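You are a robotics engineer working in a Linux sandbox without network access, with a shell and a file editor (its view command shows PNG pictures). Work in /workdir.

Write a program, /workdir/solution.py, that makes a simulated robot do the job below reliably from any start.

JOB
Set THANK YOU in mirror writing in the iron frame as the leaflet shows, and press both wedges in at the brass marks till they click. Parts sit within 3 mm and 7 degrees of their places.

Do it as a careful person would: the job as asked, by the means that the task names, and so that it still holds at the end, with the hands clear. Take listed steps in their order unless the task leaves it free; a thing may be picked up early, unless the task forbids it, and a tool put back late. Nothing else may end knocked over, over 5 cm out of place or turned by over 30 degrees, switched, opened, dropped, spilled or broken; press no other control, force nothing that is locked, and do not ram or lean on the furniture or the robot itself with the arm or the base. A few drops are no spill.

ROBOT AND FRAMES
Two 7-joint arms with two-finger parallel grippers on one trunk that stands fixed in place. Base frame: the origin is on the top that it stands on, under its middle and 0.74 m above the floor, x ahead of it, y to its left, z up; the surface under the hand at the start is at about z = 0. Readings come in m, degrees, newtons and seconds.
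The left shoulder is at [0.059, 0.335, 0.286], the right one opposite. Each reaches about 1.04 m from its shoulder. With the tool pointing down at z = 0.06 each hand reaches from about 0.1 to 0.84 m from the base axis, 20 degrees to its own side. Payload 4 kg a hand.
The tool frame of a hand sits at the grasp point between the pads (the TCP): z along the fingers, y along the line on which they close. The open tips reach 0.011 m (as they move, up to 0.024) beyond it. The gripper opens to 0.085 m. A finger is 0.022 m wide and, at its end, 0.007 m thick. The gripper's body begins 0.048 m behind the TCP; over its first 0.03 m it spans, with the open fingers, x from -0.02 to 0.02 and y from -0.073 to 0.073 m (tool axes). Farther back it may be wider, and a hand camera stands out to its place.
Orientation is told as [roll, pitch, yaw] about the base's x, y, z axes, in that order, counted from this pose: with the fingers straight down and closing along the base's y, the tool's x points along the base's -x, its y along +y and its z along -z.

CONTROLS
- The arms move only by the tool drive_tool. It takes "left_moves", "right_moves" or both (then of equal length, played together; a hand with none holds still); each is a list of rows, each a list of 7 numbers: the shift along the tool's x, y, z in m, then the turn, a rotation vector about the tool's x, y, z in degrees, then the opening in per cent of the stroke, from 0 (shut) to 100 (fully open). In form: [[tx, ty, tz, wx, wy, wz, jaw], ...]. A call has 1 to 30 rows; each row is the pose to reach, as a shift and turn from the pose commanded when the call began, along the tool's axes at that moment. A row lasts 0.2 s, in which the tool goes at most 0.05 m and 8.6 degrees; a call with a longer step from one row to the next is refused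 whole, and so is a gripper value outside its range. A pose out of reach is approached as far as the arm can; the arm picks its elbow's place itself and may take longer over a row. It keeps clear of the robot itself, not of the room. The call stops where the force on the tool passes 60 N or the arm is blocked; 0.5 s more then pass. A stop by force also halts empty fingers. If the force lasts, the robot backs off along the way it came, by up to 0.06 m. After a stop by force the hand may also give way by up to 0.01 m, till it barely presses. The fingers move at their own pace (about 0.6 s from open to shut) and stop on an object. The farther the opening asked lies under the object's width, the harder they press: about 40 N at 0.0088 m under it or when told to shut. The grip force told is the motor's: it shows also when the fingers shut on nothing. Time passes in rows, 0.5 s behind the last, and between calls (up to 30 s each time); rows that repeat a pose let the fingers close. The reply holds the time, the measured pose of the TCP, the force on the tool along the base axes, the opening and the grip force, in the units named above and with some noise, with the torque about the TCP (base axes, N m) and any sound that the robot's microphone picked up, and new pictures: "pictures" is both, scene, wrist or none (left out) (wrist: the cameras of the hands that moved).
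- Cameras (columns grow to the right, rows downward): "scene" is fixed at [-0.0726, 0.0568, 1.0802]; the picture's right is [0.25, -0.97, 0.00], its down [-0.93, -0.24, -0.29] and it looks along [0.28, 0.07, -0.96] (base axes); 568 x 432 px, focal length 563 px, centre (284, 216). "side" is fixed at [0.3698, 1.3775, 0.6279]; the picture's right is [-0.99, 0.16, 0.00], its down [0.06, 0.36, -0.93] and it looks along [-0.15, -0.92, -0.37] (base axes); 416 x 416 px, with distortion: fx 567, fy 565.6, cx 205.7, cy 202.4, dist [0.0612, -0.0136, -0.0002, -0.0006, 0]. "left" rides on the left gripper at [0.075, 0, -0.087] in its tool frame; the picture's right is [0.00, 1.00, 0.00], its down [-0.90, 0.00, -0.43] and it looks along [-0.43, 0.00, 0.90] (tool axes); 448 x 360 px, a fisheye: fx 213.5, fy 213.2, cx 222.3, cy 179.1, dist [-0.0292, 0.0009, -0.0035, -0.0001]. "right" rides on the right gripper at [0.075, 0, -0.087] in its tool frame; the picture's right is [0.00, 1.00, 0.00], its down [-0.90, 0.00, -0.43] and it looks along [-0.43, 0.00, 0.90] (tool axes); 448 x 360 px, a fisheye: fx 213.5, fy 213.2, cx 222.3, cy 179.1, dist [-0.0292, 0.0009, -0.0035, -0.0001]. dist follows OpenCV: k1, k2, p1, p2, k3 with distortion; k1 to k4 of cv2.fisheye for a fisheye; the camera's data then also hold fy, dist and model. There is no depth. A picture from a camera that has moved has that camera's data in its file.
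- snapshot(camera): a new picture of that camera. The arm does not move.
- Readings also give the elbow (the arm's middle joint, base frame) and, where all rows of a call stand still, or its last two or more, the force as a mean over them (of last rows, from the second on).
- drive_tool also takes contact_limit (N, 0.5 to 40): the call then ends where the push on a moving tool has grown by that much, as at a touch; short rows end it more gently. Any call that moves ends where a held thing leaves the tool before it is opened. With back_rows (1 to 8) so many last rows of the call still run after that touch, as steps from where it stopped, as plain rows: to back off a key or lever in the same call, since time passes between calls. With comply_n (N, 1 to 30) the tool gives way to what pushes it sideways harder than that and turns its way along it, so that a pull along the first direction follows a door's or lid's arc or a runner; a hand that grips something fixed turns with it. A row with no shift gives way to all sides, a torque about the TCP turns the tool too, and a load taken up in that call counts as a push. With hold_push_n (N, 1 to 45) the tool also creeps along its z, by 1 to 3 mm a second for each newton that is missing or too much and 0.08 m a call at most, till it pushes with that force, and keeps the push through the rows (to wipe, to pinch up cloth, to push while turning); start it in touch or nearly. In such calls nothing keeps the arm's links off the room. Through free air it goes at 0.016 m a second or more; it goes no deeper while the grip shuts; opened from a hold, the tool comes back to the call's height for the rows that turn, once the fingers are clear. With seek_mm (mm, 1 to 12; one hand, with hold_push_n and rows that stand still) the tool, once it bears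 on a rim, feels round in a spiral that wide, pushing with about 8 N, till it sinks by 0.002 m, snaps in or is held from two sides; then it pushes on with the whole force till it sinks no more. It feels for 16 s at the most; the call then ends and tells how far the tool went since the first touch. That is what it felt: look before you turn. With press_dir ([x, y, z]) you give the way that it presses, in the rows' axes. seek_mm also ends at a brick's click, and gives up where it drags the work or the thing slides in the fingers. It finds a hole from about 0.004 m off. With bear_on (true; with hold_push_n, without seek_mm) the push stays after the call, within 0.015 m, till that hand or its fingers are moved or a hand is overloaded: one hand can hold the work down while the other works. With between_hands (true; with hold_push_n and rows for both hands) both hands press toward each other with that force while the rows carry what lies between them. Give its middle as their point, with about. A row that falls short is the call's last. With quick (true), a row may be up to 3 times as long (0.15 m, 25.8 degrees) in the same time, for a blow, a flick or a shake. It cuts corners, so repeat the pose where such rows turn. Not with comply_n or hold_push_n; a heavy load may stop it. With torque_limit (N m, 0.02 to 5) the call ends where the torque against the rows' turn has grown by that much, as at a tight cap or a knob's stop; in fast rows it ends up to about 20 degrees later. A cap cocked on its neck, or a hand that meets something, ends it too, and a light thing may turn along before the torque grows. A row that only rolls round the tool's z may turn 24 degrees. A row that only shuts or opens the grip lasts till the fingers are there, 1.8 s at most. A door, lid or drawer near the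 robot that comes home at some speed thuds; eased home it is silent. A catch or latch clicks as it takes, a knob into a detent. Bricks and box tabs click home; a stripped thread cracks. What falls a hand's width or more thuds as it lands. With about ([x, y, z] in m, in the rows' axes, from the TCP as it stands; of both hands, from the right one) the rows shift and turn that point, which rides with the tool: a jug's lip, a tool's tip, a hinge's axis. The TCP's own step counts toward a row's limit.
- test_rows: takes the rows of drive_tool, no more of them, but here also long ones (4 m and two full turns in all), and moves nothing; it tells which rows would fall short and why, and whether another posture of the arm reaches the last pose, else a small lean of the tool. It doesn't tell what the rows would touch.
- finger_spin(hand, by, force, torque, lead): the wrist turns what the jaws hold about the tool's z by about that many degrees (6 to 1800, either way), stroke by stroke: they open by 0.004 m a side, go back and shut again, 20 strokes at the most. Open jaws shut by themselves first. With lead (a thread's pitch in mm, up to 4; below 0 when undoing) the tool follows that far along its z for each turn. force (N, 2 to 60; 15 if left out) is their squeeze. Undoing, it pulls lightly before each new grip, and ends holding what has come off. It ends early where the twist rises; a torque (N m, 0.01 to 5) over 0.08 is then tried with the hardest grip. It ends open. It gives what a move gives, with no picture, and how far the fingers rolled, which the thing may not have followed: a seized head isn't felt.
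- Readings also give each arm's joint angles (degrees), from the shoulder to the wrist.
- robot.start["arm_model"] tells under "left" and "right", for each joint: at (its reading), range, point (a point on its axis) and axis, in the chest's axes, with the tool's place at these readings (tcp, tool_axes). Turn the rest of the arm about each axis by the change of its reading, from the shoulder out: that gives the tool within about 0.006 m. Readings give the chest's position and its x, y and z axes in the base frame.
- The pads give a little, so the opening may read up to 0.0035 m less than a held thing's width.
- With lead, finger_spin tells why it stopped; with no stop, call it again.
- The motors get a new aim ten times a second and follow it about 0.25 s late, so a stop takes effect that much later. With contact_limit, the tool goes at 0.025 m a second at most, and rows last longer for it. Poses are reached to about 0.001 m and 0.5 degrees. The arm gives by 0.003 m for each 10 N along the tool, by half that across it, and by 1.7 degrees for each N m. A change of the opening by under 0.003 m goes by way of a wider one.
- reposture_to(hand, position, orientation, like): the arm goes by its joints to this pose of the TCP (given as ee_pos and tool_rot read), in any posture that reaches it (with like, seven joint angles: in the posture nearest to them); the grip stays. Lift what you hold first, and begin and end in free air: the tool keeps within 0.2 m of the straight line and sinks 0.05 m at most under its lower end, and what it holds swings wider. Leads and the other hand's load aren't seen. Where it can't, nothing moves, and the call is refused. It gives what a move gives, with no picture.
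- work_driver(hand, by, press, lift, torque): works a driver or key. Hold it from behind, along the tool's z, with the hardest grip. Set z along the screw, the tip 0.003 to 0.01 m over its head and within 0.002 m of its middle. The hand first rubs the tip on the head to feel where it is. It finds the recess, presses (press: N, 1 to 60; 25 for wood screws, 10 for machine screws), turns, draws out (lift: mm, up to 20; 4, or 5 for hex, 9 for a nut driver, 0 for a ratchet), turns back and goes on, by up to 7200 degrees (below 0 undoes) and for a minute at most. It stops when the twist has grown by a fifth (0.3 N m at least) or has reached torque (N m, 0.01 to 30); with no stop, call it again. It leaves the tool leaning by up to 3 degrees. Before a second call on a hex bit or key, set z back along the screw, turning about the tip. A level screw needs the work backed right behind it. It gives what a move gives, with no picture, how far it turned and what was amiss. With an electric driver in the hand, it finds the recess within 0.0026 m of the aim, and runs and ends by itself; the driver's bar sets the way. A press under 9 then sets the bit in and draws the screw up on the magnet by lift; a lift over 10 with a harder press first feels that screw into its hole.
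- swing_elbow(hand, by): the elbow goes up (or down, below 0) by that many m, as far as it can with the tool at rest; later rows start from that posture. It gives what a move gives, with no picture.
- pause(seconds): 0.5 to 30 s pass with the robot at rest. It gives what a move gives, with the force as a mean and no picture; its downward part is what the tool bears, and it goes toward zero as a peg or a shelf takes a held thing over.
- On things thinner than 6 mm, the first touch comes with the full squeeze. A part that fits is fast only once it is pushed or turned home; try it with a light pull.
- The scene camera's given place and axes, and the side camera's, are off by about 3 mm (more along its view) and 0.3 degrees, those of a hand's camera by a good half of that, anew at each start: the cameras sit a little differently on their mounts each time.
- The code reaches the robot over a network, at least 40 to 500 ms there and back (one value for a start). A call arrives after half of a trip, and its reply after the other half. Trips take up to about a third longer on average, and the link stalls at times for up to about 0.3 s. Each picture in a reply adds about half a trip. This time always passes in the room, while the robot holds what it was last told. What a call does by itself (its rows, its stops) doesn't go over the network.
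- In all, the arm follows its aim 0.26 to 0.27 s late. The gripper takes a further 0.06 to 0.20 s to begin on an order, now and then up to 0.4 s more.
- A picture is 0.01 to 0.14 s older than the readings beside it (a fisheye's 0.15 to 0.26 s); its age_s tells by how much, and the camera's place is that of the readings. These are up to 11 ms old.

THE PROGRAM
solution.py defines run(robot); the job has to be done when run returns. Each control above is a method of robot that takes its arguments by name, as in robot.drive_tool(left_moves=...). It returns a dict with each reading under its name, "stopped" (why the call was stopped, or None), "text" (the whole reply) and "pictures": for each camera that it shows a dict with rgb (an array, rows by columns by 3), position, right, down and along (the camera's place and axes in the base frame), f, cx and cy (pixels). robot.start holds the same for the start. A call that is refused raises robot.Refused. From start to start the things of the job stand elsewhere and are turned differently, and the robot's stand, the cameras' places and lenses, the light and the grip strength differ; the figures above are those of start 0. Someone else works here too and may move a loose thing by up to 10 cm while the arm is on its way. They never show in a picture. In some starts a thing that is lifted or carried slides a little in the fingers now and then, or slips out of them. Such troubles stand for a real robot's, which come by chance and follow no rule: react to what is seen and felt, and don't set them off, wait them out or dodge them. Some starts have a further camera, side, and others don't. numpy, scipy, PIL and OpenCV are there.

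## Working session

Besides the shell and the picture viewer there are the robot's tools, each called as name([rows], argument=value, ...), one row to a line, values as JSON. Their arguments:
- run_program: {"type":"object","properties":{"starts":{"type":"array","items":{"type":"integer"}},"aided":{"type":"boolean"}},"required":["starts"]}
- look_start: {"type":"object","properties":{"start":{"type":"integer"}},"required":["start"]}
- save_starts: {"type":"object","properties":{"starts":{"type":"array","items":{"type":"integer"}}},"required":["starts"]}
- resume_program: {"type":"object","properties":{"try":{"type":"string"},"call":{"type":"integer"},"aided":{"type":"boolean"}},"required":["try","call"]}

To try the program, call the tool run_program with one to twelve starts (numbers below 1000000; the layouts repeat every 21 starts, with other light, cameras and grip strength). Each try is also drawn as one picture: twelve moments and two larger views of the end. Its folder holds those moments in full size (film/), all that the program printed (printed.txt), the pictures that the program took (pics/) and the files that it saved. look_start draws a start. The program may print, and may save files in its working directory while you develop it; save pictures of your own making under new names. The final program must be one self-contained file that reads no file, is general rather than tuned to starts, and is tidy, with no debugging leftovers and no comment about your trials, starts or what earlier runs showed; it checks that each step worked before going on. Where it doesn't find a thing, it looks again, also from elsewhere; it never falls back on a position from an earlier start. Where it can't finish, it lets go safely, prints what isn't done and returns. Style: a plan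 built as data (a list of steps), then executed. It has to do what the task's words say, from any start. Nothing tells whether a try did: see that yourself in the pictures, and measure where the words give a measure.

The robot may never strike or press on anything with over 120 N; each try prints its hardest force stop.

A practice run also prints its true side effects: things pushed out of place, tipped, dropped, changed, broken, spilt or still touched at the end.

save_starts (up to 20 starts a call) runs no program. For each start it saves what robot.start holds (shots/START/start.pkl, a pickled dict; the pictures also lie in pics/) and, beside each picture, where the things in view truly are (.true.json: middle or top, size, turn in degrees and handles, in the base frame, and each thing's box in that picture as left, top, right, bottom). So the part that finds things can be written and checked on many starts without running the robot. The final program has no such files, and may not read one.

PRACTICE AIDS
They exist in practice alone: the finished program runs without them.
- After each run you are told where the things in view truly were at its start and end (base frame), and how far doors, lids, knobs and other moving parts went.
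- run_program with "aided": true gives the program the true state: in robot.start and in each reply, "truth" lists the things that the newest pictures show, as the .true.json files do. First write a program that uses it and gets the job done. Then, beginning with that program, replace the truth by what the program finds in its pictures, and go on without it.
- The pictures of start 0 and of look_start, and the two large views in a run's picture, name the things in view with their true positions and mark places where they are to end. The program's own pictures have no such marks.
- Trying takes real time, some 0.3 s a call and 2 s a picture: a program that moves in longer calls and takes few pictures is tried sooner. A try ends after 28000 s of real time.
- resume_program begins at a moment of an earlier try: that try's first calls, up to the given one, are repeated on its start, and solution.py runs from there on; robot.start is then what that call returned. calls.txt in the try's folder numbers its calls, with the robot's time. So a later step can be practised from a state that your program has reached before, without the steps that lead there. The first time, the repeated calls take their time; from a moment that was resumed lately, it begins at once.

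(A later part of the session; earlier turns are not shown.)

```bash
cd /workdir && cat src/c_pictures.py src/d_room.py
```

```text
# ---------------------------------------------------------------- pictures

CHANNEL_WEIGHTS = np.float32([1.0, 2.0])
FINE = 3  # shapes are drawn this much finer than the picture


def smooth(image, sigma):
    return cv2.GaussianBlur(image, (0, 0), sigma)


def squared(colour):
    """Squared size of a colour difference, in units of one that starts to count less."""
    return (colour[..., 0] ** 2 + colour[..., 1] ** 2) / 0.09


class View:
    """A picture in colour channels in which table, board, iron and shadows come out as zero."""

    def __init__(self, picture, mount=np.eye(4), hidden=()):
        axes = np.column_stack([picture["right"], picture["down"], picture["along"]])
        self.given = pose(picture["position"], Rotation.from_matrix(axes).as_matrix())
        self.frame = self.given @ mount
        self.focal = np.array([picture["f"], picture.get("fy", picture["f"])])
        self.middle = np.array([picture["cx"], picture["cy"]])
        self.model, self.dist = picture.get("model"), picture.get("dist")
        rgb = picture["rgb"].astype(np.float32)
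        self.valid = self.open_part(rgb.shape[:2], hidden)
        self.channels = self.balanced(rgb)

    @property
    def eye(self):
        return self.frame[:3, 3]

    def project(self, points):
        x, y, z = np.moveaxis(carry(inverse(self.frame), points), -1, 0)
        radius = np.hypot(x, y) + 1e-12
        if self.model == "fisheye":
            angle = np.minimum(np.arctan2(radius, z), 1.4)
            reach = angle * np.polyval([*self.dist[::-1], 1], angle ** 2)
        else:
            reach = radius / np.maximum(z, 1e-3)
        return np.stack([x, y], -1) * (reach / radius)[..., None] * self.focal + self.middle

    def open_part(self, size, hidden):
        """The pixels that neither the lens's rim nor the given solids cover."""
        valid = np.ones(size, np.uint8)
        if self.model == "fisheye":
            rows, columns = np.indices(size)
            valid[np.hypot(columns - self.middle[0], rows - self.middle[1]) > 1.01 * self.focal[0]] = 0
        for corners in hidden:
            self.blank(valid, corners)
        return valid.astype(np.float32)

    def blank(self, image, points):
        """Sets to zero what a solid with these corners covers of an image."""
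        cv2.fillConvexPoly(image, cv2.convexHull(self.project(points).round().astype(np.int32)), 0)

    def balanced(self, rgb):
        """Warmth, greenness and brightness, white-balanced on the grey things round each pixel."""
        logs = np.log(smooth(rgb, 1.0) + 4)
        cast = np.dstack([logs[..., 0] - logs[..., 2], logs[..., 1] - (logs[..., 0] + logs[..., 2]) / 2])
        lit = (self.valid > 0) & (logs.mean(-1) > np.log(28))
        usual = np.median(cast[lit & (np.abs(cast - (-0.03, 0.03)) < (0.3, 0.1)).all(-1)], axis=0)
        local = usual
        for sigma, margin in ((24, (0.22, 0.075)), (7, (0.15, 0.07))):
            grey = (lit & (np.abs(cast - local) < margin).all(-1)).astype(np.uint8)
            grey = cv2.erode(grey, np.ones((5, 5), np.uint8)).astype(np.float32)[..., None]
            local = (smooth(cast * grey, sigma) + 0.02 * local) / (smooth(grey, sigma)[..., None] + 0.02)
        red = rgb[..., 0] * np.exp(-local[..., 0] / 2)
        green = rgb[..., 1] * np.exp(-local[..., 1])
        blue = rgb[..., 2] * np.exp(local[..., 0] / 2)
        return np.dstack([red - blue, green - (red + blue) / 2, (red + green + blue) / 3]).astype(np.float32)

    def sample(self, image, points):
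        """An image's values at a grid of points in the room, and whether each point is in view."""
        pixels = self.project(points).astype(np.float32)
        return (cv2.remap(image, pixels, None, cv2.INTER_LINEAR),
                cv2.remap(self.valid, pixels, None, cv2.INTER_LINEAR) > 0.99)


class Patch:
    """The part of a view round one thing, redrawn as a small pinhole picture to compare shapes with."""

    def __init__(self, view, shape, frame, margin=9 * MM, others=()):
        self.view = view
        forward = unit(frame[:3, 3] - view.eye)
        side = max((frame[:3, 0], frame[:3, 1]), key=lambda a: min(np.linalg.norm(np.cross(a, forward)), 0.3))
        down = unit(np.cross(forward, side))
        self.camera = pose(view.eye, np.column_stack([np.cross(down, forward), down, forward]))
        self.to_camera = inverse(self.camera)
        self.distance = np.linalg.norm(frame[:3, 3] - view.eye)
        self.focal = min(view.focal[0], self.distance / (0.55 * MM))
        self.corner = np.zeros(2)
        outline = self.pixels(carry(frame, shape.corners))
        border = margin * self.focal / self.distance
        self.corner = np.floor(outline.min(0) - border)
        self.size = np.minimum(np.ceil(outline.max(0) + border) - self.corner, 400).astype(int)
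        rows, columns = np.indices(self.size[::-1])
        rays = np.dstack([columns + self.corner[0], rows + self.corner[1], np.full(rows.shape, self.focal)])
        channels, seen = view.sample(view.channels, carry(self.camera, rays))
        self.weight = (seen & ~self.covered(shape, frame, others)).astype(np.float32)
        own = self.silhouette(shape, frame)
        self.share = self.weight[own].mean() if own.any() else 0.0
        level = np.mean(channels[..., 2][own]) + 8 if own.any() else 100.0
        self.light = channels[..., 2] / level
        self.colour = channels[..., :2] / level * CHANNEL_WEIGHTS

    def pixels(self, points):
        local = carry(self.to_camera, points)
        return local[:, :2] / np.maximum(local[:, 2:], 0.01) * self.focal - self.corner

    def silhouette(self, shape, frame, grow=0):
        mask = np.zeros(self.size[::-1], np.uint8)
        outline = cv2.convexHull((self.pixels(carry(frame, shape.corners)) * 16).astype(np.int32))
        cv2.fillConvexPoly(mask, outline, 1, cv2.LINE_8, 4)
        return cv2.dilate(mask, np.ones((2 * grow + 1,) * 2, np.uint8)) > 0

    def plain(self):
        """The same patch with all colours alike."""
        twin = copy.copy(self)
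        strength = np.linalg.norm(self.colour, axis=-1)
        twin.light = np.clip(4 * strength / (self.light + 0.1) - 0.4, 0, 1) * (0.6 + strength)
        twin.colour = twin.light[..., None] * np.float32(TINTS["any"][0])
        return twin

    def covered(self, shape, frame, others):
        """The pixels that belong to other things."""
        own = self.silhouette(shape, frame)
        mask = np.zeros(own.shape, bool)
        for other_shape, other_frame in others:
            offset = carry(self.to_camera, other_frame[:3, 3])
            if offset[2] < 0.02 or np.hypot(*offset[:2]) > shape.radius + other_shape.radius + 0.025:
                continue
            theirs = self.silhouette(other_shape, other_frame, grow=2)
            if in_front(self.view.eye, other_shape, other_frame, shape, frame):
                mask |= theirs
            elif other_shape.coloured:
                mask |= theirs & ~own
        return mask

    def labels(self, shape, frame):
        """A fine drawing of a shape in which each face has its colour's number."""
        points = ((self.pixels(carry(frame, shape.points)) * FINE + (FINE - 1) / 2) * 16).astype(np.int32)
        eye = (self.view.eye - frame[:3, 3]) @ frame[:3, :3]
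        shown = np.flatnonzero(shape.normals @ eye > shape.offsets)
        if eye[2] < shape.half[2] - RELIEF:
            shown = np.concatenate([shown[shown >= shape.body_faces], shown[shown < shape.body_faces]])
        labels = np.zeros(self.size[::-1] * FINE, np.uint8)
        for face in shown.tolist():
            cv2.fillPoly(labels, [points[loop] for loop in shape.loops[face]], shape.shades[face], cv2.LINE_8, 4)
        return labels

    def colours(self, shape, labels):
        """Each face's colour (its material's tint at its brightness in the picture) and the shading over it."""
        labels, kernel = labels[1::FINE, 1::FINE].copy(), np.ones((3, 3), np.uint8)
        inner = cv2.erode(labels, kernel) == cv2.dilate(labels, kernel)
        weight = (self.weight * (0.05 + inner) + 1e-6).ravel()
        total, light, warm, green = (np.bincount(labels.ravel(), weight * np.ravel(v), len(shape.tints) + 1)[1:]
                                     for v in (1.0, self.light, self.colour[..., 0], self.colour[..., 1]))
        tint = np.column_stack([warm, green]) / CHANNEL_WEIGHTS / (light[:, None] + 1e-9)
        tint = np.clip(tint, shape.tints[:, 0] - shape.tints[:, 1], shape.tints[:, 0] + shape.tints[:, 1])
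        level = np.maximum((light + 0.01) / (total + 0.01), 0.15)
        inside = self.weight * (inner & (labels > 0))
        flat = np.append(0, level).astype(np.float32)[labels]
        shading = (smooth(self.light * inside, 2.5) + 0.003) / (smooth(flat * inside, 2.5) + 0.003)
        paints = np.zeros((256, 1, 2), np.float32)
        paints[1:len(level) + 1, 0] = tint * CHANNEL_WEIGHTS * level[:, None]
        return paints, cv2.merge([np.clip(shading, 0.5, 2)] * 2)

    def draw(self, labels, colours, blur):
        paints, shading = colours
        fine = cv2.LUT(cv2.merge([labels] * 2), paints)
        coarse = cv2.blur(fine, (FINE, FINE))[1::FINE, 1::FINE]
        return smooth(coarse * shading, np.hypot(blur, 0.9))

    def target(self, blur):
        return smooth(self.colour, blur) if blur else self.colour

    def mismatch(self, shape, frame):
        """What this shape leaves unexplained, and what there is to explain."""
        labels, target = self.labels(shape, frame), self.target(0.6)
        drawn = self.draw(labels, self.colours(shape, labels), 0.6)
        left, whole = (np.log1p(squared(image)) for image in (target - drawn, target))
        return np.array([(left * self.weight).sum(), (whole * self.weight).sum()])


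def in_front(eye, shape, frame, other_shape, other_frame):
    """Whether the first box can hide the second, judged by the face that parts them best."""
    best, answer = -np.inf, False
    for sign, (a, at), (b, bt) in ((-1, (shape, frame), (other_shape, other_frame)),
                                   (1, (other_shape, other_frame), (shape, frame))):
        corners, local_eye = carry(inverse(at) @ bt, b.corners), carry(inverse(at), eye)
        for axis, way in itertools.product(range(3), (1, -1)):
            gap = (way * corners[:, axis]).min() - a.half[axis]
            if gap > best:
                best, answer = gap, sign * (way * local_eye[axis] - a.half[axis]) > 0
    return answer


def descend(patches, shape, placed, count, stages, prior=0.0):
    """Gauss-Newton on the pictures: placed(values) is the shape's pose; the values are about mm."""
    values = np.zeros(count)
    for blur, rounds in stages:
        step = max(0.4, 0.4 * blur)
        for _ in range(rounds):
            matrix, gradient = np.diag(np.ones(count) * prior + 0.02), -prior * values
            frames = [placed(values + shift) for shift in np.vstack([np.zeros(count), step * np.eye(count),
                                                                     -step * np.eye(count)])]
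            for patch in patches:
                labels = [patch.labels(shape, frame) for frame in frames]
                colours = patch.colours(shape, labels[0])
                drawn = np.array([patch.draw(drawing, colours, blur) for drawing in labels])
                error = patch.target(blur) - drawn[0]
                weight = (patch.weight / (1 + squared(error))).repeat(2)
                slopes = (drawn[1:count + 1] - drawn[count + 1:]).reshape(count, -1) / (2 * step)
                matrix += (slopes * weight) @ slopes.T
                gradient += (slopes * weight) @ error.ravel()
            change = np.clip(1.4 * np.linalg.solve(matrix, gradient), -3, 3)
            values = values + change
            if np.abs(change).max() < 0.06 + 0.06 * blur:
                break
    return placed(values)


# ---------------------------------------------------------------- the room

# The iron frame's own axes: x to the right as seen from the brass marks, y away from them, z up from the table.
BOARD_TOP, FLOOR, RIM = 9 * MM, 13.8 * MM, 25 * MM
OUTER = np.array([67.4, 54.2]) * MM
INNER = OUTER - 12 * MM
MARKS = (-27.7 * MM, 27.7 * MM)
BOARD = ((-290, 290), (-105, 145))
FAR = 0.03  # gaps wider than this are not told apart


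def slab(frame, *extent):
    """A box, as pose and half sizes, from its extent in mm along a frame's axes."""
    low, high = np.transpose(extent) * MM
    return frame @ pose((low + high) / 2), np.abs(high - low) / 2


def box_corners(frame, half):
    return carry(frame, np.array(list(itertools.product((-1, 1), repeat=3))) * half)


def clearance(poses, moving, fixed):
    """For each pose, the least gap between the boxes that move with it and the fixed boxes."""
    poses = np.reshape(poses, (-1, 1, 4, 4))
    frames = (poses @ np.array([frame for frame, _ in moving])).reshape(-1, 4, 4)
    halves = np.tile([half for _, half in moving], (len(poses), 1))
    fixed_frames, fixed_halves = map(np.array, zip(*fixed))
    offsets = np.einsum("nmi,mij->nmj", frames[:, None, :3, 3] - fixed_frames[:, :3, 3], fixed_frames[:, :3, :3])
    rough = np.linalg.norm(np.maximum(np.abs(offsets) - fixed_halves, 0), axis=-1)
    a, b = np.nonzero(rough < np.linalg.norm(halves, axis=-1)[:, None] + FAR)
    own = frames[a, :3, :3].transpose(0, 2, 1) @ fixed_frames[b, :3, :3]
    crossed = np.cross(own[:, :, None], np.eye(3)).reshape(-1, 9, 3)
    axes = unit(np.concatenate([np.broadcast_to(np.eye(3), own.shape), own, crossed], axis=1))
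    parted = (np.abs(axes @ offsets[a, b, :, None]) - np.abs(axes) @ fixed_halves[b, :, None]
              - np.abs(axes @ own.transpose(0, 2, 1)) @ halves[a, :, None])[..., 0]
    parted[(axes ** 2).sum(-1) < 0.5] = -1
    least = np.full(len(poses), FAR)
    np.minimum.at(least, a // len(moving), parted.max(1, initial=-1))
    return least


def plane(frame, xs, ys, z=0.0):
    """A grid of points in a frame, row by row."""
    x, y = np.meshgrid(xs, ys)
    return carry(frame, np.dstack([x, y, np.full(x.shape, z)]))


class Room:
    """What stands fast round the iron frame."""

    def __init__(self, frame):
        self.frame = frame
        self.leaflet, self.leaflet_doubt = frame @ pose((0, 0.165, 0)), 100

    def at(self, x, y, z):
        return carry(self.frame, np.array([x, y, z]))

    def local(self, points):
        return carry(inverse(self.frame), points)

    @property
    def sheet(self):
        """The leaflet's printed side: x along its foot, y up its slope."""
        return self.leaflet @ pose(rotation=turn(X, 60))

    def holders(self):
        return [slab(self.frame, (way * 17, way * 43), (104, 126), (9, 18)) for way in (-1, 1)]

    def marks(self):
        return [slab(self.frame, (x / MM - 12, x / MM + 12), (-52, -43), (24, 25)) for x in MARKS]

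    def iron(self):
        (x, y), (u, v), top = OUTER / MM, INNER / MM, RIM / MM
        return [slab(self.frame, *extent) for extent in (
            ((-x, -u), (-y, y), (0, top)), ((u, x), (-y, y), (0, top)),
            ((-x, x), (-y, -v), (0, top)), ((-x, x), (v, y), (0, top)), ((-x, x), (-y, y), (0, FLOOR / MM)))]

    def ground(self):
        return [slab(self.frame, (-900, 900), (-900, 900), (-200, 0)), slab(self.frame, *BOARD, (-100, BOARD_TOP / MM))]

    def upright(self):
        """Leaflet, walls and the robot's own post and feet."""
        wide, base = 213 + self.leaflet_doubt, np.eye(4)
        return [slab(self.sheet, (-wide, wide), (0, 310), (-50, 1)), slab(self.leaflet, (-wide, wide), (60, 200), (0, 100)),
                slab(self.frame, (-900, 900), (400, 600), (0, 900)), slab(self.frame, (580, 800), (-900, 900), (0, 900)),
                slab(base, (-60, 55), (-55, 55), (0, 110)), slab(base, (0, 90), (-35, 35), (65, 110)),
                slab(base, (-150, 30), (-35, 35), (0, 900)),
                *(slab(pose(shoulder * (1, 1, 0), turn(Z, angle)), (-48, 48), (-20, 20), (0, 350))
                  for shoulder in SHOULDERS.values() for angle in (0, 45, 90, 135))]

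    def fixtures(self):
        return self.ground() + self.iron() + self.holders() + self.upright()

    def scenery(self, point):
        """The fixtures that can hide a thing at this point or be taken for a part of it."""
        near = np.clip(self.local(point)[:2, None] / MM + (-45, 45), *np.transpose(BOARD)[..., None])
        grey = self.iron()[:4] + ([slab(self.frame, *near, (0, BOARD_TOP / MM))] if np.ptp(near, axis=1).all() else [])
        return [(box(2 * half, "any", coloured), frame)
                for coloured, boxes in ((False, grey), (True, self.holders() + self.marks())) for frame, half in boxes]

    def hide_leaflet(self, view):
        for left, low in itertools.product(range(-210, 210, 60), range(20, 300, 70)):
            view.blank(view.valid, box_corners(*slab(self.sheet, (left, left + 61), (low, low + 71), (0, 0))))

    def level(self, point):
        """Height of what a thing at this point would stand on."""
        x, y, _ = self.local(point)
        if abs(x) < INNER[0] and abs(y) < INNER[1]:
            return FLOOR
        return BOARD_TOP if BOARD[0][0] < x / MM < BOARD[0][1] and BOARD[1][0] < y / MM < BOARD[1][1] else 0.0

    def locate_leaflet(self, views):
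        """Finds the easel by the eight drawings on the leaflet; tells whether they were seen."""
        cell = 4
        drawing = np.array([(-181, 229), (-105, 216), (-119, 159), (-195, 173)])
        drawings = [(drawing + (100.3 * column, -132 * row), 0.45) for row in (0, 1) for column in range(4 - 2 * row)]
        drawings += [(drawing, 1.0), (drawing + (200.6, -120), 0.85), (rectangle(91, 73, 151.5, 68.5), 0.85)]
        pattern = np.zeros((240, 416), np.float32)
        for outline, darkness in drawings:
            cv2.fillConvexPoly(pattern, (outline + (208, -10)).round().astype(np.int32), -darkness)
        pattern = cv2.resize(pattern, None, fx=1 / cell, fy=1 / cell, interpolation=cv2.INTER_AREA)
        pattern -= smooth(pattern, 6)
        xs, ys = (np.arange(-368, 368, cell) + cell / 2) * MM, (np.arange(10, 250, cell) + cell / 2) * MM

        def match(away, yaw):
            foot = self.frame @ pose((0, away * MM, 0), turn(Z, yaw))
            grid, total, count = plane(foot @ pose(rotation=turn(X, 60)), xs, ys), 0.0, 0.3
            for view in views:
                light, seen = view.sample(view.channels[..., 2], grid)
                light, seen = np.log(light + 8), seen.astype(np.float32)
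                total, count = total + (light - smooth(light * seen, 6) / (smooth(seen, 6) + 1e-6)) * seen, count + seen
            scores = cv2.matchTemplate(total / count, pattern, cv2.TM_CCOEFF_NORMED)[0]
            return scores.max(), away, yaw, foot @ pose(((scores.argmax() * cell - 160) * MM, 0, 0))

        best = max((match(away, yaw) for away in range(140, 230, 8) for yaw in range(-9, 10, 3)), key=lambda m: m[0])
        for step in (4, 2, 1):
            best = max((match(best[1] + i * step, best[2] + j * step / 3) for i in (-1, 0, 1) for j in (-1, 0, 1)),
                       key=lambda m: m[0])
        if best[0] > 0.45:
            self.leaflet, self.leaflet_doubt = best[3], 0
        return best[0] > 0.45


def frame_guesses(view):
    """Where a picture shows a dark oblong with two brass marks on one rim, the likeliest first."""
    cell = 3 * MM
    xs, ys = np.arange(0.0, 0.8, cell), np.arange(-0.6, 0.6, cell)
    channels, seen = view.sample(cv2.blur(view.channels, (2, 2), anchor=(0, 0)), plane(np.eye(4), xs, ys, RIM))
    light = np.log(channels[..., 2] + 8)
    brass = np.clip(np.minimum(channels[..., 0], 8 * channels[..., 1]) / (channels[..., 2] + 15), 0, 0.6) * seen
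    plain = np.exp(-(channels[..., 0] / (0.3 * channels[..., 2] + 4)) ** 2) * seen
    steps = np.arange(-36, 37) * cell
    best, best_yaw = np.zeros(light.shape), np.zeros(light.shape)
    for yaw in range(0, 360, 4):
        x, y, _ = np.moveaxis(plane(pose(rotation=turn(Z, -yaw)), steps, steps), -1, 0)
        beyond = np.maximum(np.abs(x) - OUTER[0], np.abs(y) - OUTER[1])
        mark = (np.abs(np.abs(x) - MARKS[1]) < 12 * MM) & (np.abs(y + 47 * MM) < 4 * MM)

        def mean(image, where):
            return cv2.filter2D(image, -1, (where / where.sum()).astype(np.float32))

        edge = mean(light, (beyond > 2 * MM) & (beyond < 12 * MM)) - mean(light, (beyond < 0) & (beyond > -10 * MM) & ~mark)
        marked = np.minimum(mean(brass, mark & (x < 0)), mean(brass, mark & (x > 0))) - 2 * mean(brass, beyond < 0)
        score = np.clip(edge, 0, 0.4) * np.maximum(marked, 0) * mean(plain, beyond < -14 * MM) ** 4
        best, best_yaw = np.maximum(best, score), np.where(score > best, yaw, best_yaw)
    peaks = np.argwhere((best == ndimage.maximum_filter(best, 25)) & (best > 0.006))
    return [(best[i, j], pose((xs[j], ys[i], 0), turn(Z, best_yaw[i, j])))
            for i, j in sorted(peaks, key=lambda peak: -best[tuple(peak)])]


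def rim_rays(view, frame, reach):
    """Rays, in the camera's axes, to the rim's outer edges where they stand against the board."""
    eye, rays = carry(inverse(frame), view.eye), []
    step = 0.25 * MM
    across = np.arange(-reach, reach, step)
    for axis, way in itertools.product((0, 1), (1, -1)):
        if way * eye[axis] > OUTER[axis] - 2 * MM:
            continue
        along = np.arange(4 * MM - OUTER[1 - axis], OUTER[1 - axis] - 3 * MM, MM)
        grid = np.full((len(along), len(across), 3), RIM)
        grid[..., axis], grid[..., 1 - axis] = way * (OUTER[axis] + across), along[:, None]
        channels, seen = view.sample(view.channels, carry(frame, grid))
        rise = ndimage.gaussian_filter(np.log(channels[..., 2] + 8), (1.2, 2.5), order=(0, 1))
        plain = (np.abs(channels[..., 0]) < 0.25 * channels[..., 2] + 3).all(1) & seen.all(1)
        for row in range(1, len(along), 3):
            k = rise[row, 1:-1].argmax() + 1
            before, peak, after = rise[row, k - 1:k + 2]
            if plain[row] and peak > 0.008 and before < peak > after:
                point = grid[row, k].copy()
                point[axis] += way * step * (before - after) / (2 * (before - 2 * peak + after))
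                rays.append([*carry(inverse(view.frame) @ frame, point), axis, way])
    return np.reshape(rays, (-1, 5))


def fit_rim(views, frame):
    """The frame's pose and the camera's seat on its mount, from the rim's edges; also the share of edge that fits."""
    def unpack(values):
        return frame @ nudge([*values[:2], 0, 0, 0, values[2]]), nudge(values[3:])

    def misses(values, found):
        placed, mount = unpack(values)
        result = []
        for view, rays in zip(views, found):
            camera = inverse(placed) @ view.given @ mount
            ways = rays[:, :3] @ camera[:3, :3].T
            points = camera[:3, 3] + ways * (RIM - camera[2, 3]) / ways[:, 2:]
            axes = rays[:, 3].astype(int)
            result.append((points[np.arange(len(rays)), axes] * rays[:, 4] - OUTER[axes]) / MM)
        return np.concatenate(result)

    def costs(values, found, scale):
        miss = misses(values, found)
        softened = np.sign(miss) * scale * np.sqrt(np.log1p((miss / scale) ** 2))
        return np.concatenate([softened, values * (0.01, 0.01, 0.01, 0.4, 0.4, 0.25, 5, 5, 5)])

    values = np.zeros(9)
    for reach in (6, 4, 2.5):
        placed, mount = unpack(values)
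        for view in views:
            view.frame = view.given @ mount
        found = [rim_rays(view, placed, reach * MM) for view in views]
        values = least_squares(costs, values, ftol=1e-4, args=(found, reach / 8)).x
    return *unpack(values), np.sum(np.abs(misses(values, found)) < 0.6) / (150 * len(views))
```

```bash
cd /workdir && cat src/e_arms.py src/f_parts.py
```

```text
# ---------------------------------------------------------------- the arms

SHOULDERS = {"left": np.array([0.06, 0.33, 0.2857]), "right": np.array([0.06, -0.33, 0.2857])}
UPPER_ARM, FOREARM, WRIST = 0.4208, 0.3143, 0.3093
STROKE = 85 * MM


class Trouble(Exception):
    """A move did not go as it should."""


def tip(opening):
    """How far the fingertips reach beyond the TCP."""
    return np.sqrt(0.0575 ** 2 - (opening / 2 - 0.0057) ** 2) - 0.033


def finger_boxes(opening):
    inside, end, boxes = opening / 2 / MM, tip(opening) / MM, []
    for side in (np.eye(4), pose(rotation=turn(Z, 180))):
        back = side @ pose(np.array([0, inside + 10.5, end - 6]) * MM, turn(X, 25))
        boxes += [slab(side, (-11, 11), (inside, inside + 6), (end - 40, end)),
                  slab(back, (-11.5, 11.5), (-9, 0), (-46, 0)),
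                  slab(side, (-18, 18), (inside, min(inside + 45, 75)), (-50, end - 42))]
    return boxes


def hand_boxes(opening):
    """Fingers, body, camera and wrist in the tool's axes, the bulky ones with a margin."""
    return finger_boxes(opening) + [slab(np.eye(4), *extent) for extent in (
        ((-24, 24), (-77, 77), (-95, -47)), ((-61, 45), (-44, 44), (-135, -73)), ((40, 106), (-30, 30), (-135, -73)),
        ((-46, 86), (-50, 50), (-190, -135)), ((-52, 52), (-60, 60), (-360, -190)))]


def joints_for(hand, poses):
    """Swing, lift, elbow and the three wrist angles that give these poses with the elbow at its highest."""
    poses = np.reshape(poses, (-1, 4, 4))
    x, y, z = (poses[:, :3, 3] - WRIST * poses[:, :3, 2] - SHOULDERS[hand]).T
    elbow = np.arccos(np.clip((x * x + y * y + z * z - UPPER_ARM ** 2 - FOREARM ** 2) / (2 * UPPER_ARM * FOREARM), -1, 1))
    swing = np.arctan2(y, x)
    lift = np.arctan2(np.hypot(x, y), z) - np.arctan2(FOREARM * np.sin(elbow), UPPER_ARM + FOREARM * np.cos(elbow))
    rest = Rotation.from_euler("ZY", np.column_stack([swing, lift + elbow])).inv().as_matrix() @ poses[:, :3, :3]
    return np.degrees(np.column_stack([swing, lift, elbow, np.arctan2(rest[:, 1, 2], rest[:, 0, 2]),
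                                       np.arccos(np.clip(rest[:, 2, 2], -1, 1)), np.arctan2(-rest[:, 2, 1], rest[:, 2, 0])]))


def poses_for(hand, joints):
    upper = Rotation.from_euler("ZY", joints[:, :2], degrees=True)
    lower = upper * Rotation.from_euler("Y", joints[:, 2:3], degrees=True)
    tool = lower * Rotation.from_euler("ZYZ", joints[:, 3:] + (0, 0, 180), degrees=True)
    places = SHOULDERS[hand] + UPPER_ARM * upper.apply(Z) + FOREARM * lower.apply(Z) + WRIST * tool.apply(Z)
    return np.array([pose(*both) for both in zip(places, tool.as_matrix())])


def reachable(hand, poses):
    joints = joints_for(hand, poses)
    return ((joints > (-140, -60, 15, -110, 12, -162)) & (joints < (140, 100, 141, 110, 112, 162))).all(1)


def paced(path, step=0.04, angle=7.5):
    """Poses picked from a fine path, one for each row, easing in and out."""
    lengths = np.cumsum([0] + [np.max(np.array(apart(a, b)) / (step, angle)) for a, b in zip(path, path[1:])])
    count = int(np.ceil(lengths[-1] + 1)) + (lengths[-1] > 0.7)
    speeds = np.minimum(1, 0.5 * np.minimum(np.arange(count) + 1, np.arange(count, 0, -1)))
    spots = np.interp(np.cumsum(speeds) / speeds.sum() * lengths[-1], lengths, np.arange(len(path)))
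    starts = np.minimum(spots.astype(int), len(path) - 2)
    return [blend(path[k], path[k + 1], spot - k) for k, spot in zip(starts, spots)]


class Arm:
    """One arm with its gripper and camera. Both arms share one dict of the newest readings."""

    def __init__(self, robot, readings, hand):
        self.robot, self.readings, self.hand = robot, readings, hand
        self.asked = min(self.width, STROKE)
        self.lens = carry(inverse(self.pose), readings["pictures"][hand]["position"])
        self.mount = np.eye(4)
        self.load, self.grip = None, None

    def reading(self, name):
        return np.array(self.readings[f"{self.hand}_{name}"], float)

    @property
    def pose(self):
        rotation = Rotation.from_euler("xyz", self.reading("tool_rot"), degrees=True).as_matrix()
        return pose(self.reading("ee_pos"), rotation @ FINGERS_DOWN)

    @property
    def width(self):
        return float(self.reading("width"))

    def boxes(self):
        """The hand and what it holds, in the tool's axes."""
        return hand_boxes(self.width) + ([(self.grip, self.load.shape.half)] if self.load else [])

    def outline(self):
        """The whole arm as boxes in the room."""
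        tool = self.pose
        boxes = [(tool @ frame, half) for frame, half in self.boxes()]
        joints = [SHOULDERS[self.hand], self.reading("elbow"), carry(tool, -WRIST * Z)]
        for a, b in zip(joints, joints[1:]):
            along = unit(b - a)
            side = unit(np.cross(Z + 0.01 * X, along))
            boxes.append((pose((a + b) / 2, np.column_stack([side, np.cross(along, side), along])),
                          np.array([0.07, 0.055, np.linalg.norm(b - a) / 2 + 0.05])))
        return boxes

    def play(self, poses, **options):
        """Drives through poses, one to a row; returns why the arm stopped early, if it did."""
        start = self.pose
        for first in range(0, len(poses), 30):
            batch = poses[first:first + 30]
            steps = [inverse(start) @ goal for goal in batch]
            rows = [np.concatenate([step[:3, 3], turn_vector(step[:3, :3]), [100 * self.asked / STROKE]]).tolist()
                    for step in steps]
            self.readings.update(self.robot.drive_tool(**{f"{self.hand}_moves": rows}, **options))
            if self.readings["stopped"]:
                break
            start = batch[-1]
        return self.readings["stopped"]

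    def follow(self, poses):
        stopped = self.play(poses)
        distance, angle = apart(self.pose, poses[-1])
        if stopped or distance > 0.012 or angle > 4:
            raise Trouble(f"the {self.hand} hand did not get to its goal ({stopped or 'it fell short'})")

    def move(self, goal, step=0.03):
        self.follow(paced([self.pose, goal], step))

    def feel(self, goal, force, step=2 * MM):
        """Moves straight toward a pose until the hand meets this force; tells whether it did."""
        start = self.pose
        count = int(np.clip(np.ceil(np.max(np.array(apart(start, goal)) / (step, 3))), 1, 30))
        return bool(self.play([blend(start, goal, k / count) for k in range(1, count + 1)], contact_limit=force))

    def set_fingers(self, opening):
        self.asked = float(np.clip(opening, 0, STROKE))
        self.play([self.pose])

    def route(self, goal, obstacles):
        """The legs of a way to a pose that keeps clear of the obstacles, or None."""
        start, boxes = self.pose, self.boxes()
        margin = min(0.015, clearance([start, goal], boxes, obstacles).min() - 2 * MM)
        first, last = joints_for(self.hand, [start, goal])
        spin = self.reading("joint angles")[6] * (1 if self.hand == "left" else -1)
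        first[5] = spin + wrap(first[5] - spin)
        low = min(start[2, 3], goal[2, 3])
        for height in low + np.array([0, 0.03, 0.06, 0.1, 0.15, 0.22, 0.3]):
            up, over = (shifted(end, Z * max(height - end[2, 3], 0)) for end in (start, goal))
            a, b = joints_for(self.hand, [up, over])
            a[5] = first[5] + wrap(a[5] - first[5])
            sweep = poses_for(self.hand, np.linspace(a, b, int(np.abs(b - a).max() / 2) + 4))
            legs = [[blend(start, up, k / 8) for k in range(9)], list(sweep), [blend(over, goal, k / 8) for k in range(9)]]
            legs = [leg for leg in legs if leg is legs[1] or apart(leg[0], leg[-1])[0] > 0]
            if reachable(self.hand, over)[0] and clearance(np.concatenate(legs), boxes, obstacles).min() >= margin:
                return legs
        return None

    def travel(self, goal, obstacles):
        if abs(self.reading("joint angles")[2]) > 25:
            self.readings.update(self.robot.swing_elbow(hand=self.hand, by=0.3))
        legs = self.route(goal, obstacles)
        if legs is None:
            raise Trouble(f"there is no clear way for the {self.hand} hand")
        self.follow([row for leg in legs for row in paced(leg)])

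    def rest(self, seconds=0.5):
        self.readings.update(self.robot.pause(seconds=seconds))

    def look(self):
        self.rest()
        picture = self.robot.snapshot(camera=self.hand)["pictures"][self.hand]
        tool = self.pose
        hidden = [box_corners(tool @ frame, half) for frame, half in finger_boxes(self.width)]
        hidden.append(box_corners(*slab(tool, (-20, 20), (-75, 75), (-100, -58))))
        return View({**picture, "position": carry(tool, self.lens)}, self.mount, hidden)


# ---------------------------------------------------------------- finding the parts

CUBE = box(np.array([22, 24, 22]) * MM, "any")
CUBE_TURNS = Rotation.create_group("O").as_matrix().round()
HALF_TURN = np.diag([-1.0, -1.0, 1.0])
COARSE, SHARP = [(1.6, 4), (0.7, 2)], [(0.8, 3), (0, 4)]
# The ways in which a thing can rest, each as a turn from upright, with how unlikely it is.
RESTS = {
    "bar": [(np.eye(3), 1.0), (turn(X, 90), 1.0), (turn(Y, 90), 1.1)],
    "wedge": [(np.eye(3), 1.0), (turn(X, 90), 1.0), (turn(Y, 90), 1.0), (turn(X, 180), 1.3)],
}


def kind_of(name):
    return name if name in RESTS else "block"


def symmetries(name):
    """The turns that leave a thing looking the same."""
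    if name == "bar":
        return [np.eye(3), HALF_TURN, np.diag([1.0, -1.0, -1.0]), np.diag([-1.0, 1.0, -1.0])]
    return [np.eye(3), HALF_TURN] if name in ("H", "N", "O", "wedge") else [np.eye(3)]


def turn_off(name, frame, goal):
    """By how many degrees a thing is turned from a pose."""
    return min(apart(frame @ pose(rotation=same), goal)[1] for same in symmetries(name))


@dataclass(eq=False)
class Part:
    name: str
    pose: np.ndarray
    misfit: float = 0.0  # the share of its colour in the pictures that its shape leaves unexplained
    flat: bool = True  # it rests on one face
    lead: float = 0.0  # how much worse the next best reading of the pictures is
    views: list = field(default_factory=list)
    studied: bool = False  # it has been looked at closely from several sides

    @property
    def shape(self):
        return SHAPES[self.name]

    @property
    def place(self):
        return self.pose[:3, 3]

    @property
    def box(self):
        return self.pose, self.shape.half

    @property
    def tilt(self):
        return min(angle_between(self.pose[:3, :3] @ same[:, 2], Z) for same in symmetries(self.name))

    @property
    def upright(self):
        return self.flat and self.tilt < 3

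    @property
    def plain(self):
        """Whether it clearly stands upright."""
        return self.upright and self.misfit < 0.28 and self.lead > (0.25 if kind_of(self.name) == "block" else 0.15)


def fit_of(part):
    return part.misfit


def differ(a, b):
    """Whether two readings of a thing would have it handled differently."""
    if kind_of(a.name) == "block" and a.tilt > 45:
        return angle_between(a.pose[:3, 2], b.pose[:3, 2]) > 30
    return a.name != b.name or turn_off(a.name, a.pose, b.pose) > 30


def resting(shape, frame, level):
    """The nearest pose in which a shape lies flat at this height."""
    axis = np.abs(frame[2, :3]).argmax()
    up = frame[:3, axis] * np.sign(frame[2, axis])
    rotation = turn(unit(np.cross(up, Z)), angle_between(up, Z)) @ frame[:3, :3]
    return pose((*frame[:2, 3], level + shape.half[axis]), rotation)


def misfit(patches, shape, frame):
    left, whole = sum(patch.mismatch(shape, frame) for patch in patches)
    return left / (whole + 1e-6)


def slide(patches, shape, frame, stages):
    """Fits a shape that stays flat on what it rests on."""
    scale = np.degrees(MM / np.linalg.norm(shape.half * np.sqrt(1 - np.minimum(frame[2, :3] ** 2, 1))))
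    return descend(patches, shape, lambda values: pose(frame[:3, 3] + values * (MM, MM, 0),
                                                       turn(Z, values[2] * scale) @ frame[:3, :3]), 3, stages)


def tumble(patches, shape, frame, stages):
    """Fits a shape that may lie in any way."""
    scale = np.append([1, 1, 1], np.degrees(MM / np.sqrt(shape.radius ** 2 - shape.half ** 2)))
    return descend(patches, shape, lambda values: frame @ nudge(values * scale), 6, stages)


class Finder:
    """Reads parts out of pictures, by drawing their shapes and comparing."""

    def __init__(self, room):
        self.room = room

    def patches(self, views, shape, frame, known, count=3, margin=9 * MM):
        """Patches of the views that show this spot best, from ways as different as can be."""
        others = self.room.scenery(frame[:3, 3]) + [(part.shape, part.pose) for part in known]
        offsets = np.array([view.eye - frame[:3, 3] for view in views])
        shares = np.array([view.sample(view.valid, carry(frame, shape.corners)[None])[1].mean() for view in views])
        worth = (shares > 0.3) * shares ** 2 * np.maximum(unit(offsets)[:, 2], 0.2) / (offsets ** 2).sum(1)
        patches, least = [], 0.06 * worth.max()
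        while len(patches) < count and worth.max() > least:
            k = worth.argmax()
            patch, worth[k] = Patch(views[k], shape, frame, margin, others), 0
            if patch.share > 0.4:
                patches.append(patch)
                worth *= np.clip(np.linalg.norm(unit(offsets) - unit(offsets[k]), axis=1) / 0.6, 0.3, 1) ** 2
        return patches

    def lying(self, patches, name, frame, stages=SHARP):
        """The reading of a part as flat on its support."""
        shape = SHAPES[name]
        frame = slide(patches, shape, resting(shape, frame, self.room.level(frame[:3, 3])), stages)
        return Part(name, frame, misfit(patches, shape, frame))

    def leaning(self, patches, name, frame, known):
        """The reading of a part in any pose; it counts for less if nothing there holds it so."""
        shape = SHAPES[name]
        frame = tumble(patches, shape, frame, COARSE[:1] + SHARP)
        distance, angle = apart(frame, resting(shape, frame, self.room.level(frame[:3, 3])))
        if angle < 5 and distance < 4 * MM:
            return self.lying(patches, name, frame)
        gaps = np.sort([clearance(frame, [(np.eye(4), shape.half)], [other])[0]
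                        for other in self.room.fixtures() + [part.box for part in known]])
        doubt = 1.15 + min(0.15 * (max(abs(gaps[0]) / MM - 1.5, 0) + max(gaps[1] / MM - 2, 0)), 1)
        return Part(name, frame, misfit(patches, shape, frame) * doubt, flat=False)

    def leanings(self, shape, frame):
        """Poses in which a thing near the board's edge may lean on it."""
        x, y, _ = self.room.local(frame[:3, 3]) / MM
        (left, right), (near, far) = BOARD
        result = []
        for beyond, outward in ((left - x, -X), (x - right, X), (near - y, -Y), (y - far, Y)):
            outward = self.room.frame[:3, :3] @ outward
            reach = np.abs(outward @ frame[:3, :3]) @ shape.half
            if abs(beyond) * MM < reach + 10 * MM:
                rotation = turn(np.cross(Z, outward), min(25, np.degrees(0.7 * BOARD_TOP / reach))) @ frame[:3, :3]
                result.append(pose((*frame[:2, 3], np.abs(rotation[2]) @ shape.half), rotation))
        return result

    def faces(self, patches, body, turns, flat):
        """Every sign on a block's body in each of these turns, the best match first."""
        trials = []
        for name, rotation in itertools.product(SIGNS, turns):
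            if len(symmetries(name)) == 1 or tuple(rotation[:, 0]) > (0, 0, 0):
                frame = body @ pose(rotation=rotation) @ pose(RELIEF / 2 * Z)
                frame = resting(SHAPES[name], frame, self.room.level(frame[:3, 3])) if flat else frame
                trials.append(Part(name, frame, misfit(patches, SHAPES[name], frame), flat))
        return sorted(trials, key=fit_of)

    def block_readings(self, patches, start, known, thorough):
        plain = [patch.plain() for patch in patches]

        def best(frames):
            return min(frames, key=lambda frame: misfit(plain, CUBE, frame))

        start = slide(plain, CUBE, start, COARSE[:1])
        flat = slide(plain, CUBE, best([start @ pose(rotation=turn(Z, yaw)) for yaw in range(0, 180, 10)]), COARSE)
        upright = [rotation for rotation in CUBE_TURNS if rotation[2, 2] == 1]
        trials = self.faces(patches[:2], flat, CUBE_TURNS if thorough else upright, True)
        readings = [self.lying(patches, trial.name, trial.pose) for trial in trials[:3]]
        if not thorough:
            return readings + [self.lying(patches, "O", flat @ pose(rotation=turn(X, 180)))]
        starts = [flat] + [lean for yaw in (0, 30, 60) for lean in self.leanings(CUBE, flat @ pose(rotation=turn(Z, yaw)))]
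        free = best([tumble(plain, CUBE, frame, COARSE) for frame in starts])
        if apart(free, flat)[1] > 6 or apart(free, flat)[0] > 4 * MM:
            readings += [self.leaning(patches, trial.name, trial.pose, known)
                         for trial in self.faces(patches[:2], free, CUBE_TURNS, False)[:3]]
        first = min(readings, key=fit_of)
        trials = self.faces(patches, first.pose @ pose(-RELIEF / 2 * Z), CUBE_TURNS, first.flat)
        rival = next(trial for trial in trials if differ(trials[0], trial))
        return readings + [self.lying(patches, trial.name, trial.pose) if first.flat else
                           self.leaning(patches, trial.name, trial.pose, known) for trial in (trials[0], rival)]

    def plain_readings(self, patches, name, start, known, thorough):
        shape, readings = SHAPES[name], []
        for rest, odds in RESTS[name]:
            frames = [resting(shape, start @ pose(rotation=turn(Z, yaw) @ rest), self.room.level(start[:3, 3]))
                      for yaw in (range(0, 180, 15) if name == "wedge" else [0])]
            frame = slide(patches, shape, min(frames, key=lambda frame: misfit(patches, shape, frame)), COARSE)
            ends = [frame, pose(frame[:3, 3], HALF_TURN @ frame[:3, :3])]
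            for flat in ends[:2 if name == "wedge" and rest[2, 2] ** 2 < 0.5 else 1]:
                found = [self.lying(patches, name, flat)]
                if thorough:
                    found += [self.leaning(patches, name, lean, known) for lean in [flat, *self.leanings(shape, flat)]]
                readings += [replace(part, misfit=part.misfit * odds) for part in found]
        return readings

    def read(self, kind, place, yaw, views, known, thorough=False):
        """The best reading of a thing of this kind at this spot, or None."""
        shape = SHAPES.get(kind, CUBE)
        start = resting(shape, pose(place, turn(Z, yaw)), self.room.level(place))
        patches = self.patches(views, shape, start, known, 3 + thorough, (10 if kind == "block" else 14) * MM)
        if not patches:
            return None
        readings = sorted(self.block_readings(patches, start, known, thorough) if kind == "block" else
                          self.plain_readings(patches, kind, start, known, thorough), key=fit_of)
        part = readings[0]
        rival = next((other.misfit for other in readings if differ(part, other)), 1)
        return replace(part, lead=rival / part.misfit - 1, views=list(views))

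    def refit(self, part, view, known):
        """A known part as a new view shows it, or None if it is not in that view."""
        patches = self.patches([view], part.shape, part.pose, known)
        if not patches:
            return None
        frame = slide(patches, part.shape, part.pose, COARSE[:1] + SHARP)
        return replace(part, pose=frame, misfit=misfit(patches, part.shape, frame), views=[*part.views, view])

    def discover(self, views, known, area):
        """The parts that lie within an area of the table and are not known yet."""
        colours, found = ColourMap(views, self.room, area), []
        colours.erase([part.box for part in known] + self.room.holders() + self.room.marks())
        for suspects in itertools.islice(colours.spots(), 40):
            readings = [self.read(*suspect, views, known + found) for suspect in suspects]
            part = min(filter(None, readings), key=fit_of, default=None)
            if part and part.misfit < 0.7:
                found.append(part)
                colours.erase([part.box])
        return found


class ColourMap:
    """The table from above, merged from several views: warmth, greenness and strength of colour."""

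    def __init__(self, views, room, area):
        xs, ys = (np.arange(low - 0.06, high + 0.06, 2 * MM) for low, high in area)
        self.grid, self.layers = plane(room.frame, xs, ys, 17 * MM), []
        self.fresh = np.pad(np.ones((len(ys) - 60, len(xs) - 60), np.uint8), 30)
        for view in views:
            tint = view.channels[..., :2] * CHANNEL_WEIGHTS / (view.channels[..., 2:] + 15)
            image = np.dstack([tint, np.clip(7 * np.linalg.norm(tint, axis=-1) - 1, 0, 1)])
            distance = np.linalg.norm(self.grid - view.eye, axis=-1)
            weight = view.sample(view.valid, self.grid)[1] * (distance < 0.45) * (view.eye[2] / distance ** 2) ** 4
            self.layers.append((view, image, view.project(self.grid).astype(np.float32), weight.astype(np.float32)))

    def erase(self, boxes):
        for (view, image, _, _), (frame, half) in itertools.product(self.layers, boxes):
            view.blank(image, box_corners(frame, half + 2 * MM))

    def merged(self):
        total = sum(cv2.remap(image, pixels, None, cv2.INTER_LINEAR) * weight[..., None]
                    for _, image, pixels, weight in self.layers)
        return total / (sum(layer[3] for layer in self.layers)[..., None] + 1e-6)

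    def spots(self):
        """For each spot of colour that is left, what it may be: kind, place and heading."""
        while True:
            colours = self.merged()
            strength = smooth(colours[..., 2], 2) * self.fresh
            row, column = np.unravel_index(strength.argmax(), strength.shape)
            if strength[row, column] < 0.35:
                return
            cv2.circle(self.fresh, (int(column), int(row)), 6, 0, -1)
            near = np.linalg.norm(self.grid - self.grid[row, column], axis=-1)
            weight = colours[..., 2] * (near < 15 * MM)
            place = np.tensordot(weight, self.grid, 2) / weight.sum()
            hue = np.degrees(np.arctan2(colours[..., 1], colours[..., 0]))
            brown = (hue > -48) & (hue < -12) & (colours[..., 2] > 0.4) & (near < 0.12)
            brass = (hue > 8) & (hue < 45) & (colours[..., 0] > 0.5)
            suspects = [("block", place, 0.0)]
            if np.sum(weight * brass) > 0.3 * weight.sum():
                suspects.append(("wedge", place, 0.0))
            if np.sum(weight * brown) > 0.5 * weight.sum():
                labels, _ = ndimage.label(brown)
                points = self.grid[labels == np.bincount(labels.ravel(), (weight * brown).ravel()).argmax()]
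                along = np.linalg.eigh(np.cov(points.T, bias=True))[1][:, -1]
                ends = np.percentile((points - points.mean(0)) @ along, (2, 98))
                suspects.append(("bar", points.mean(0) + along * ends.mean(), heading(along)))
            yield suspects
```

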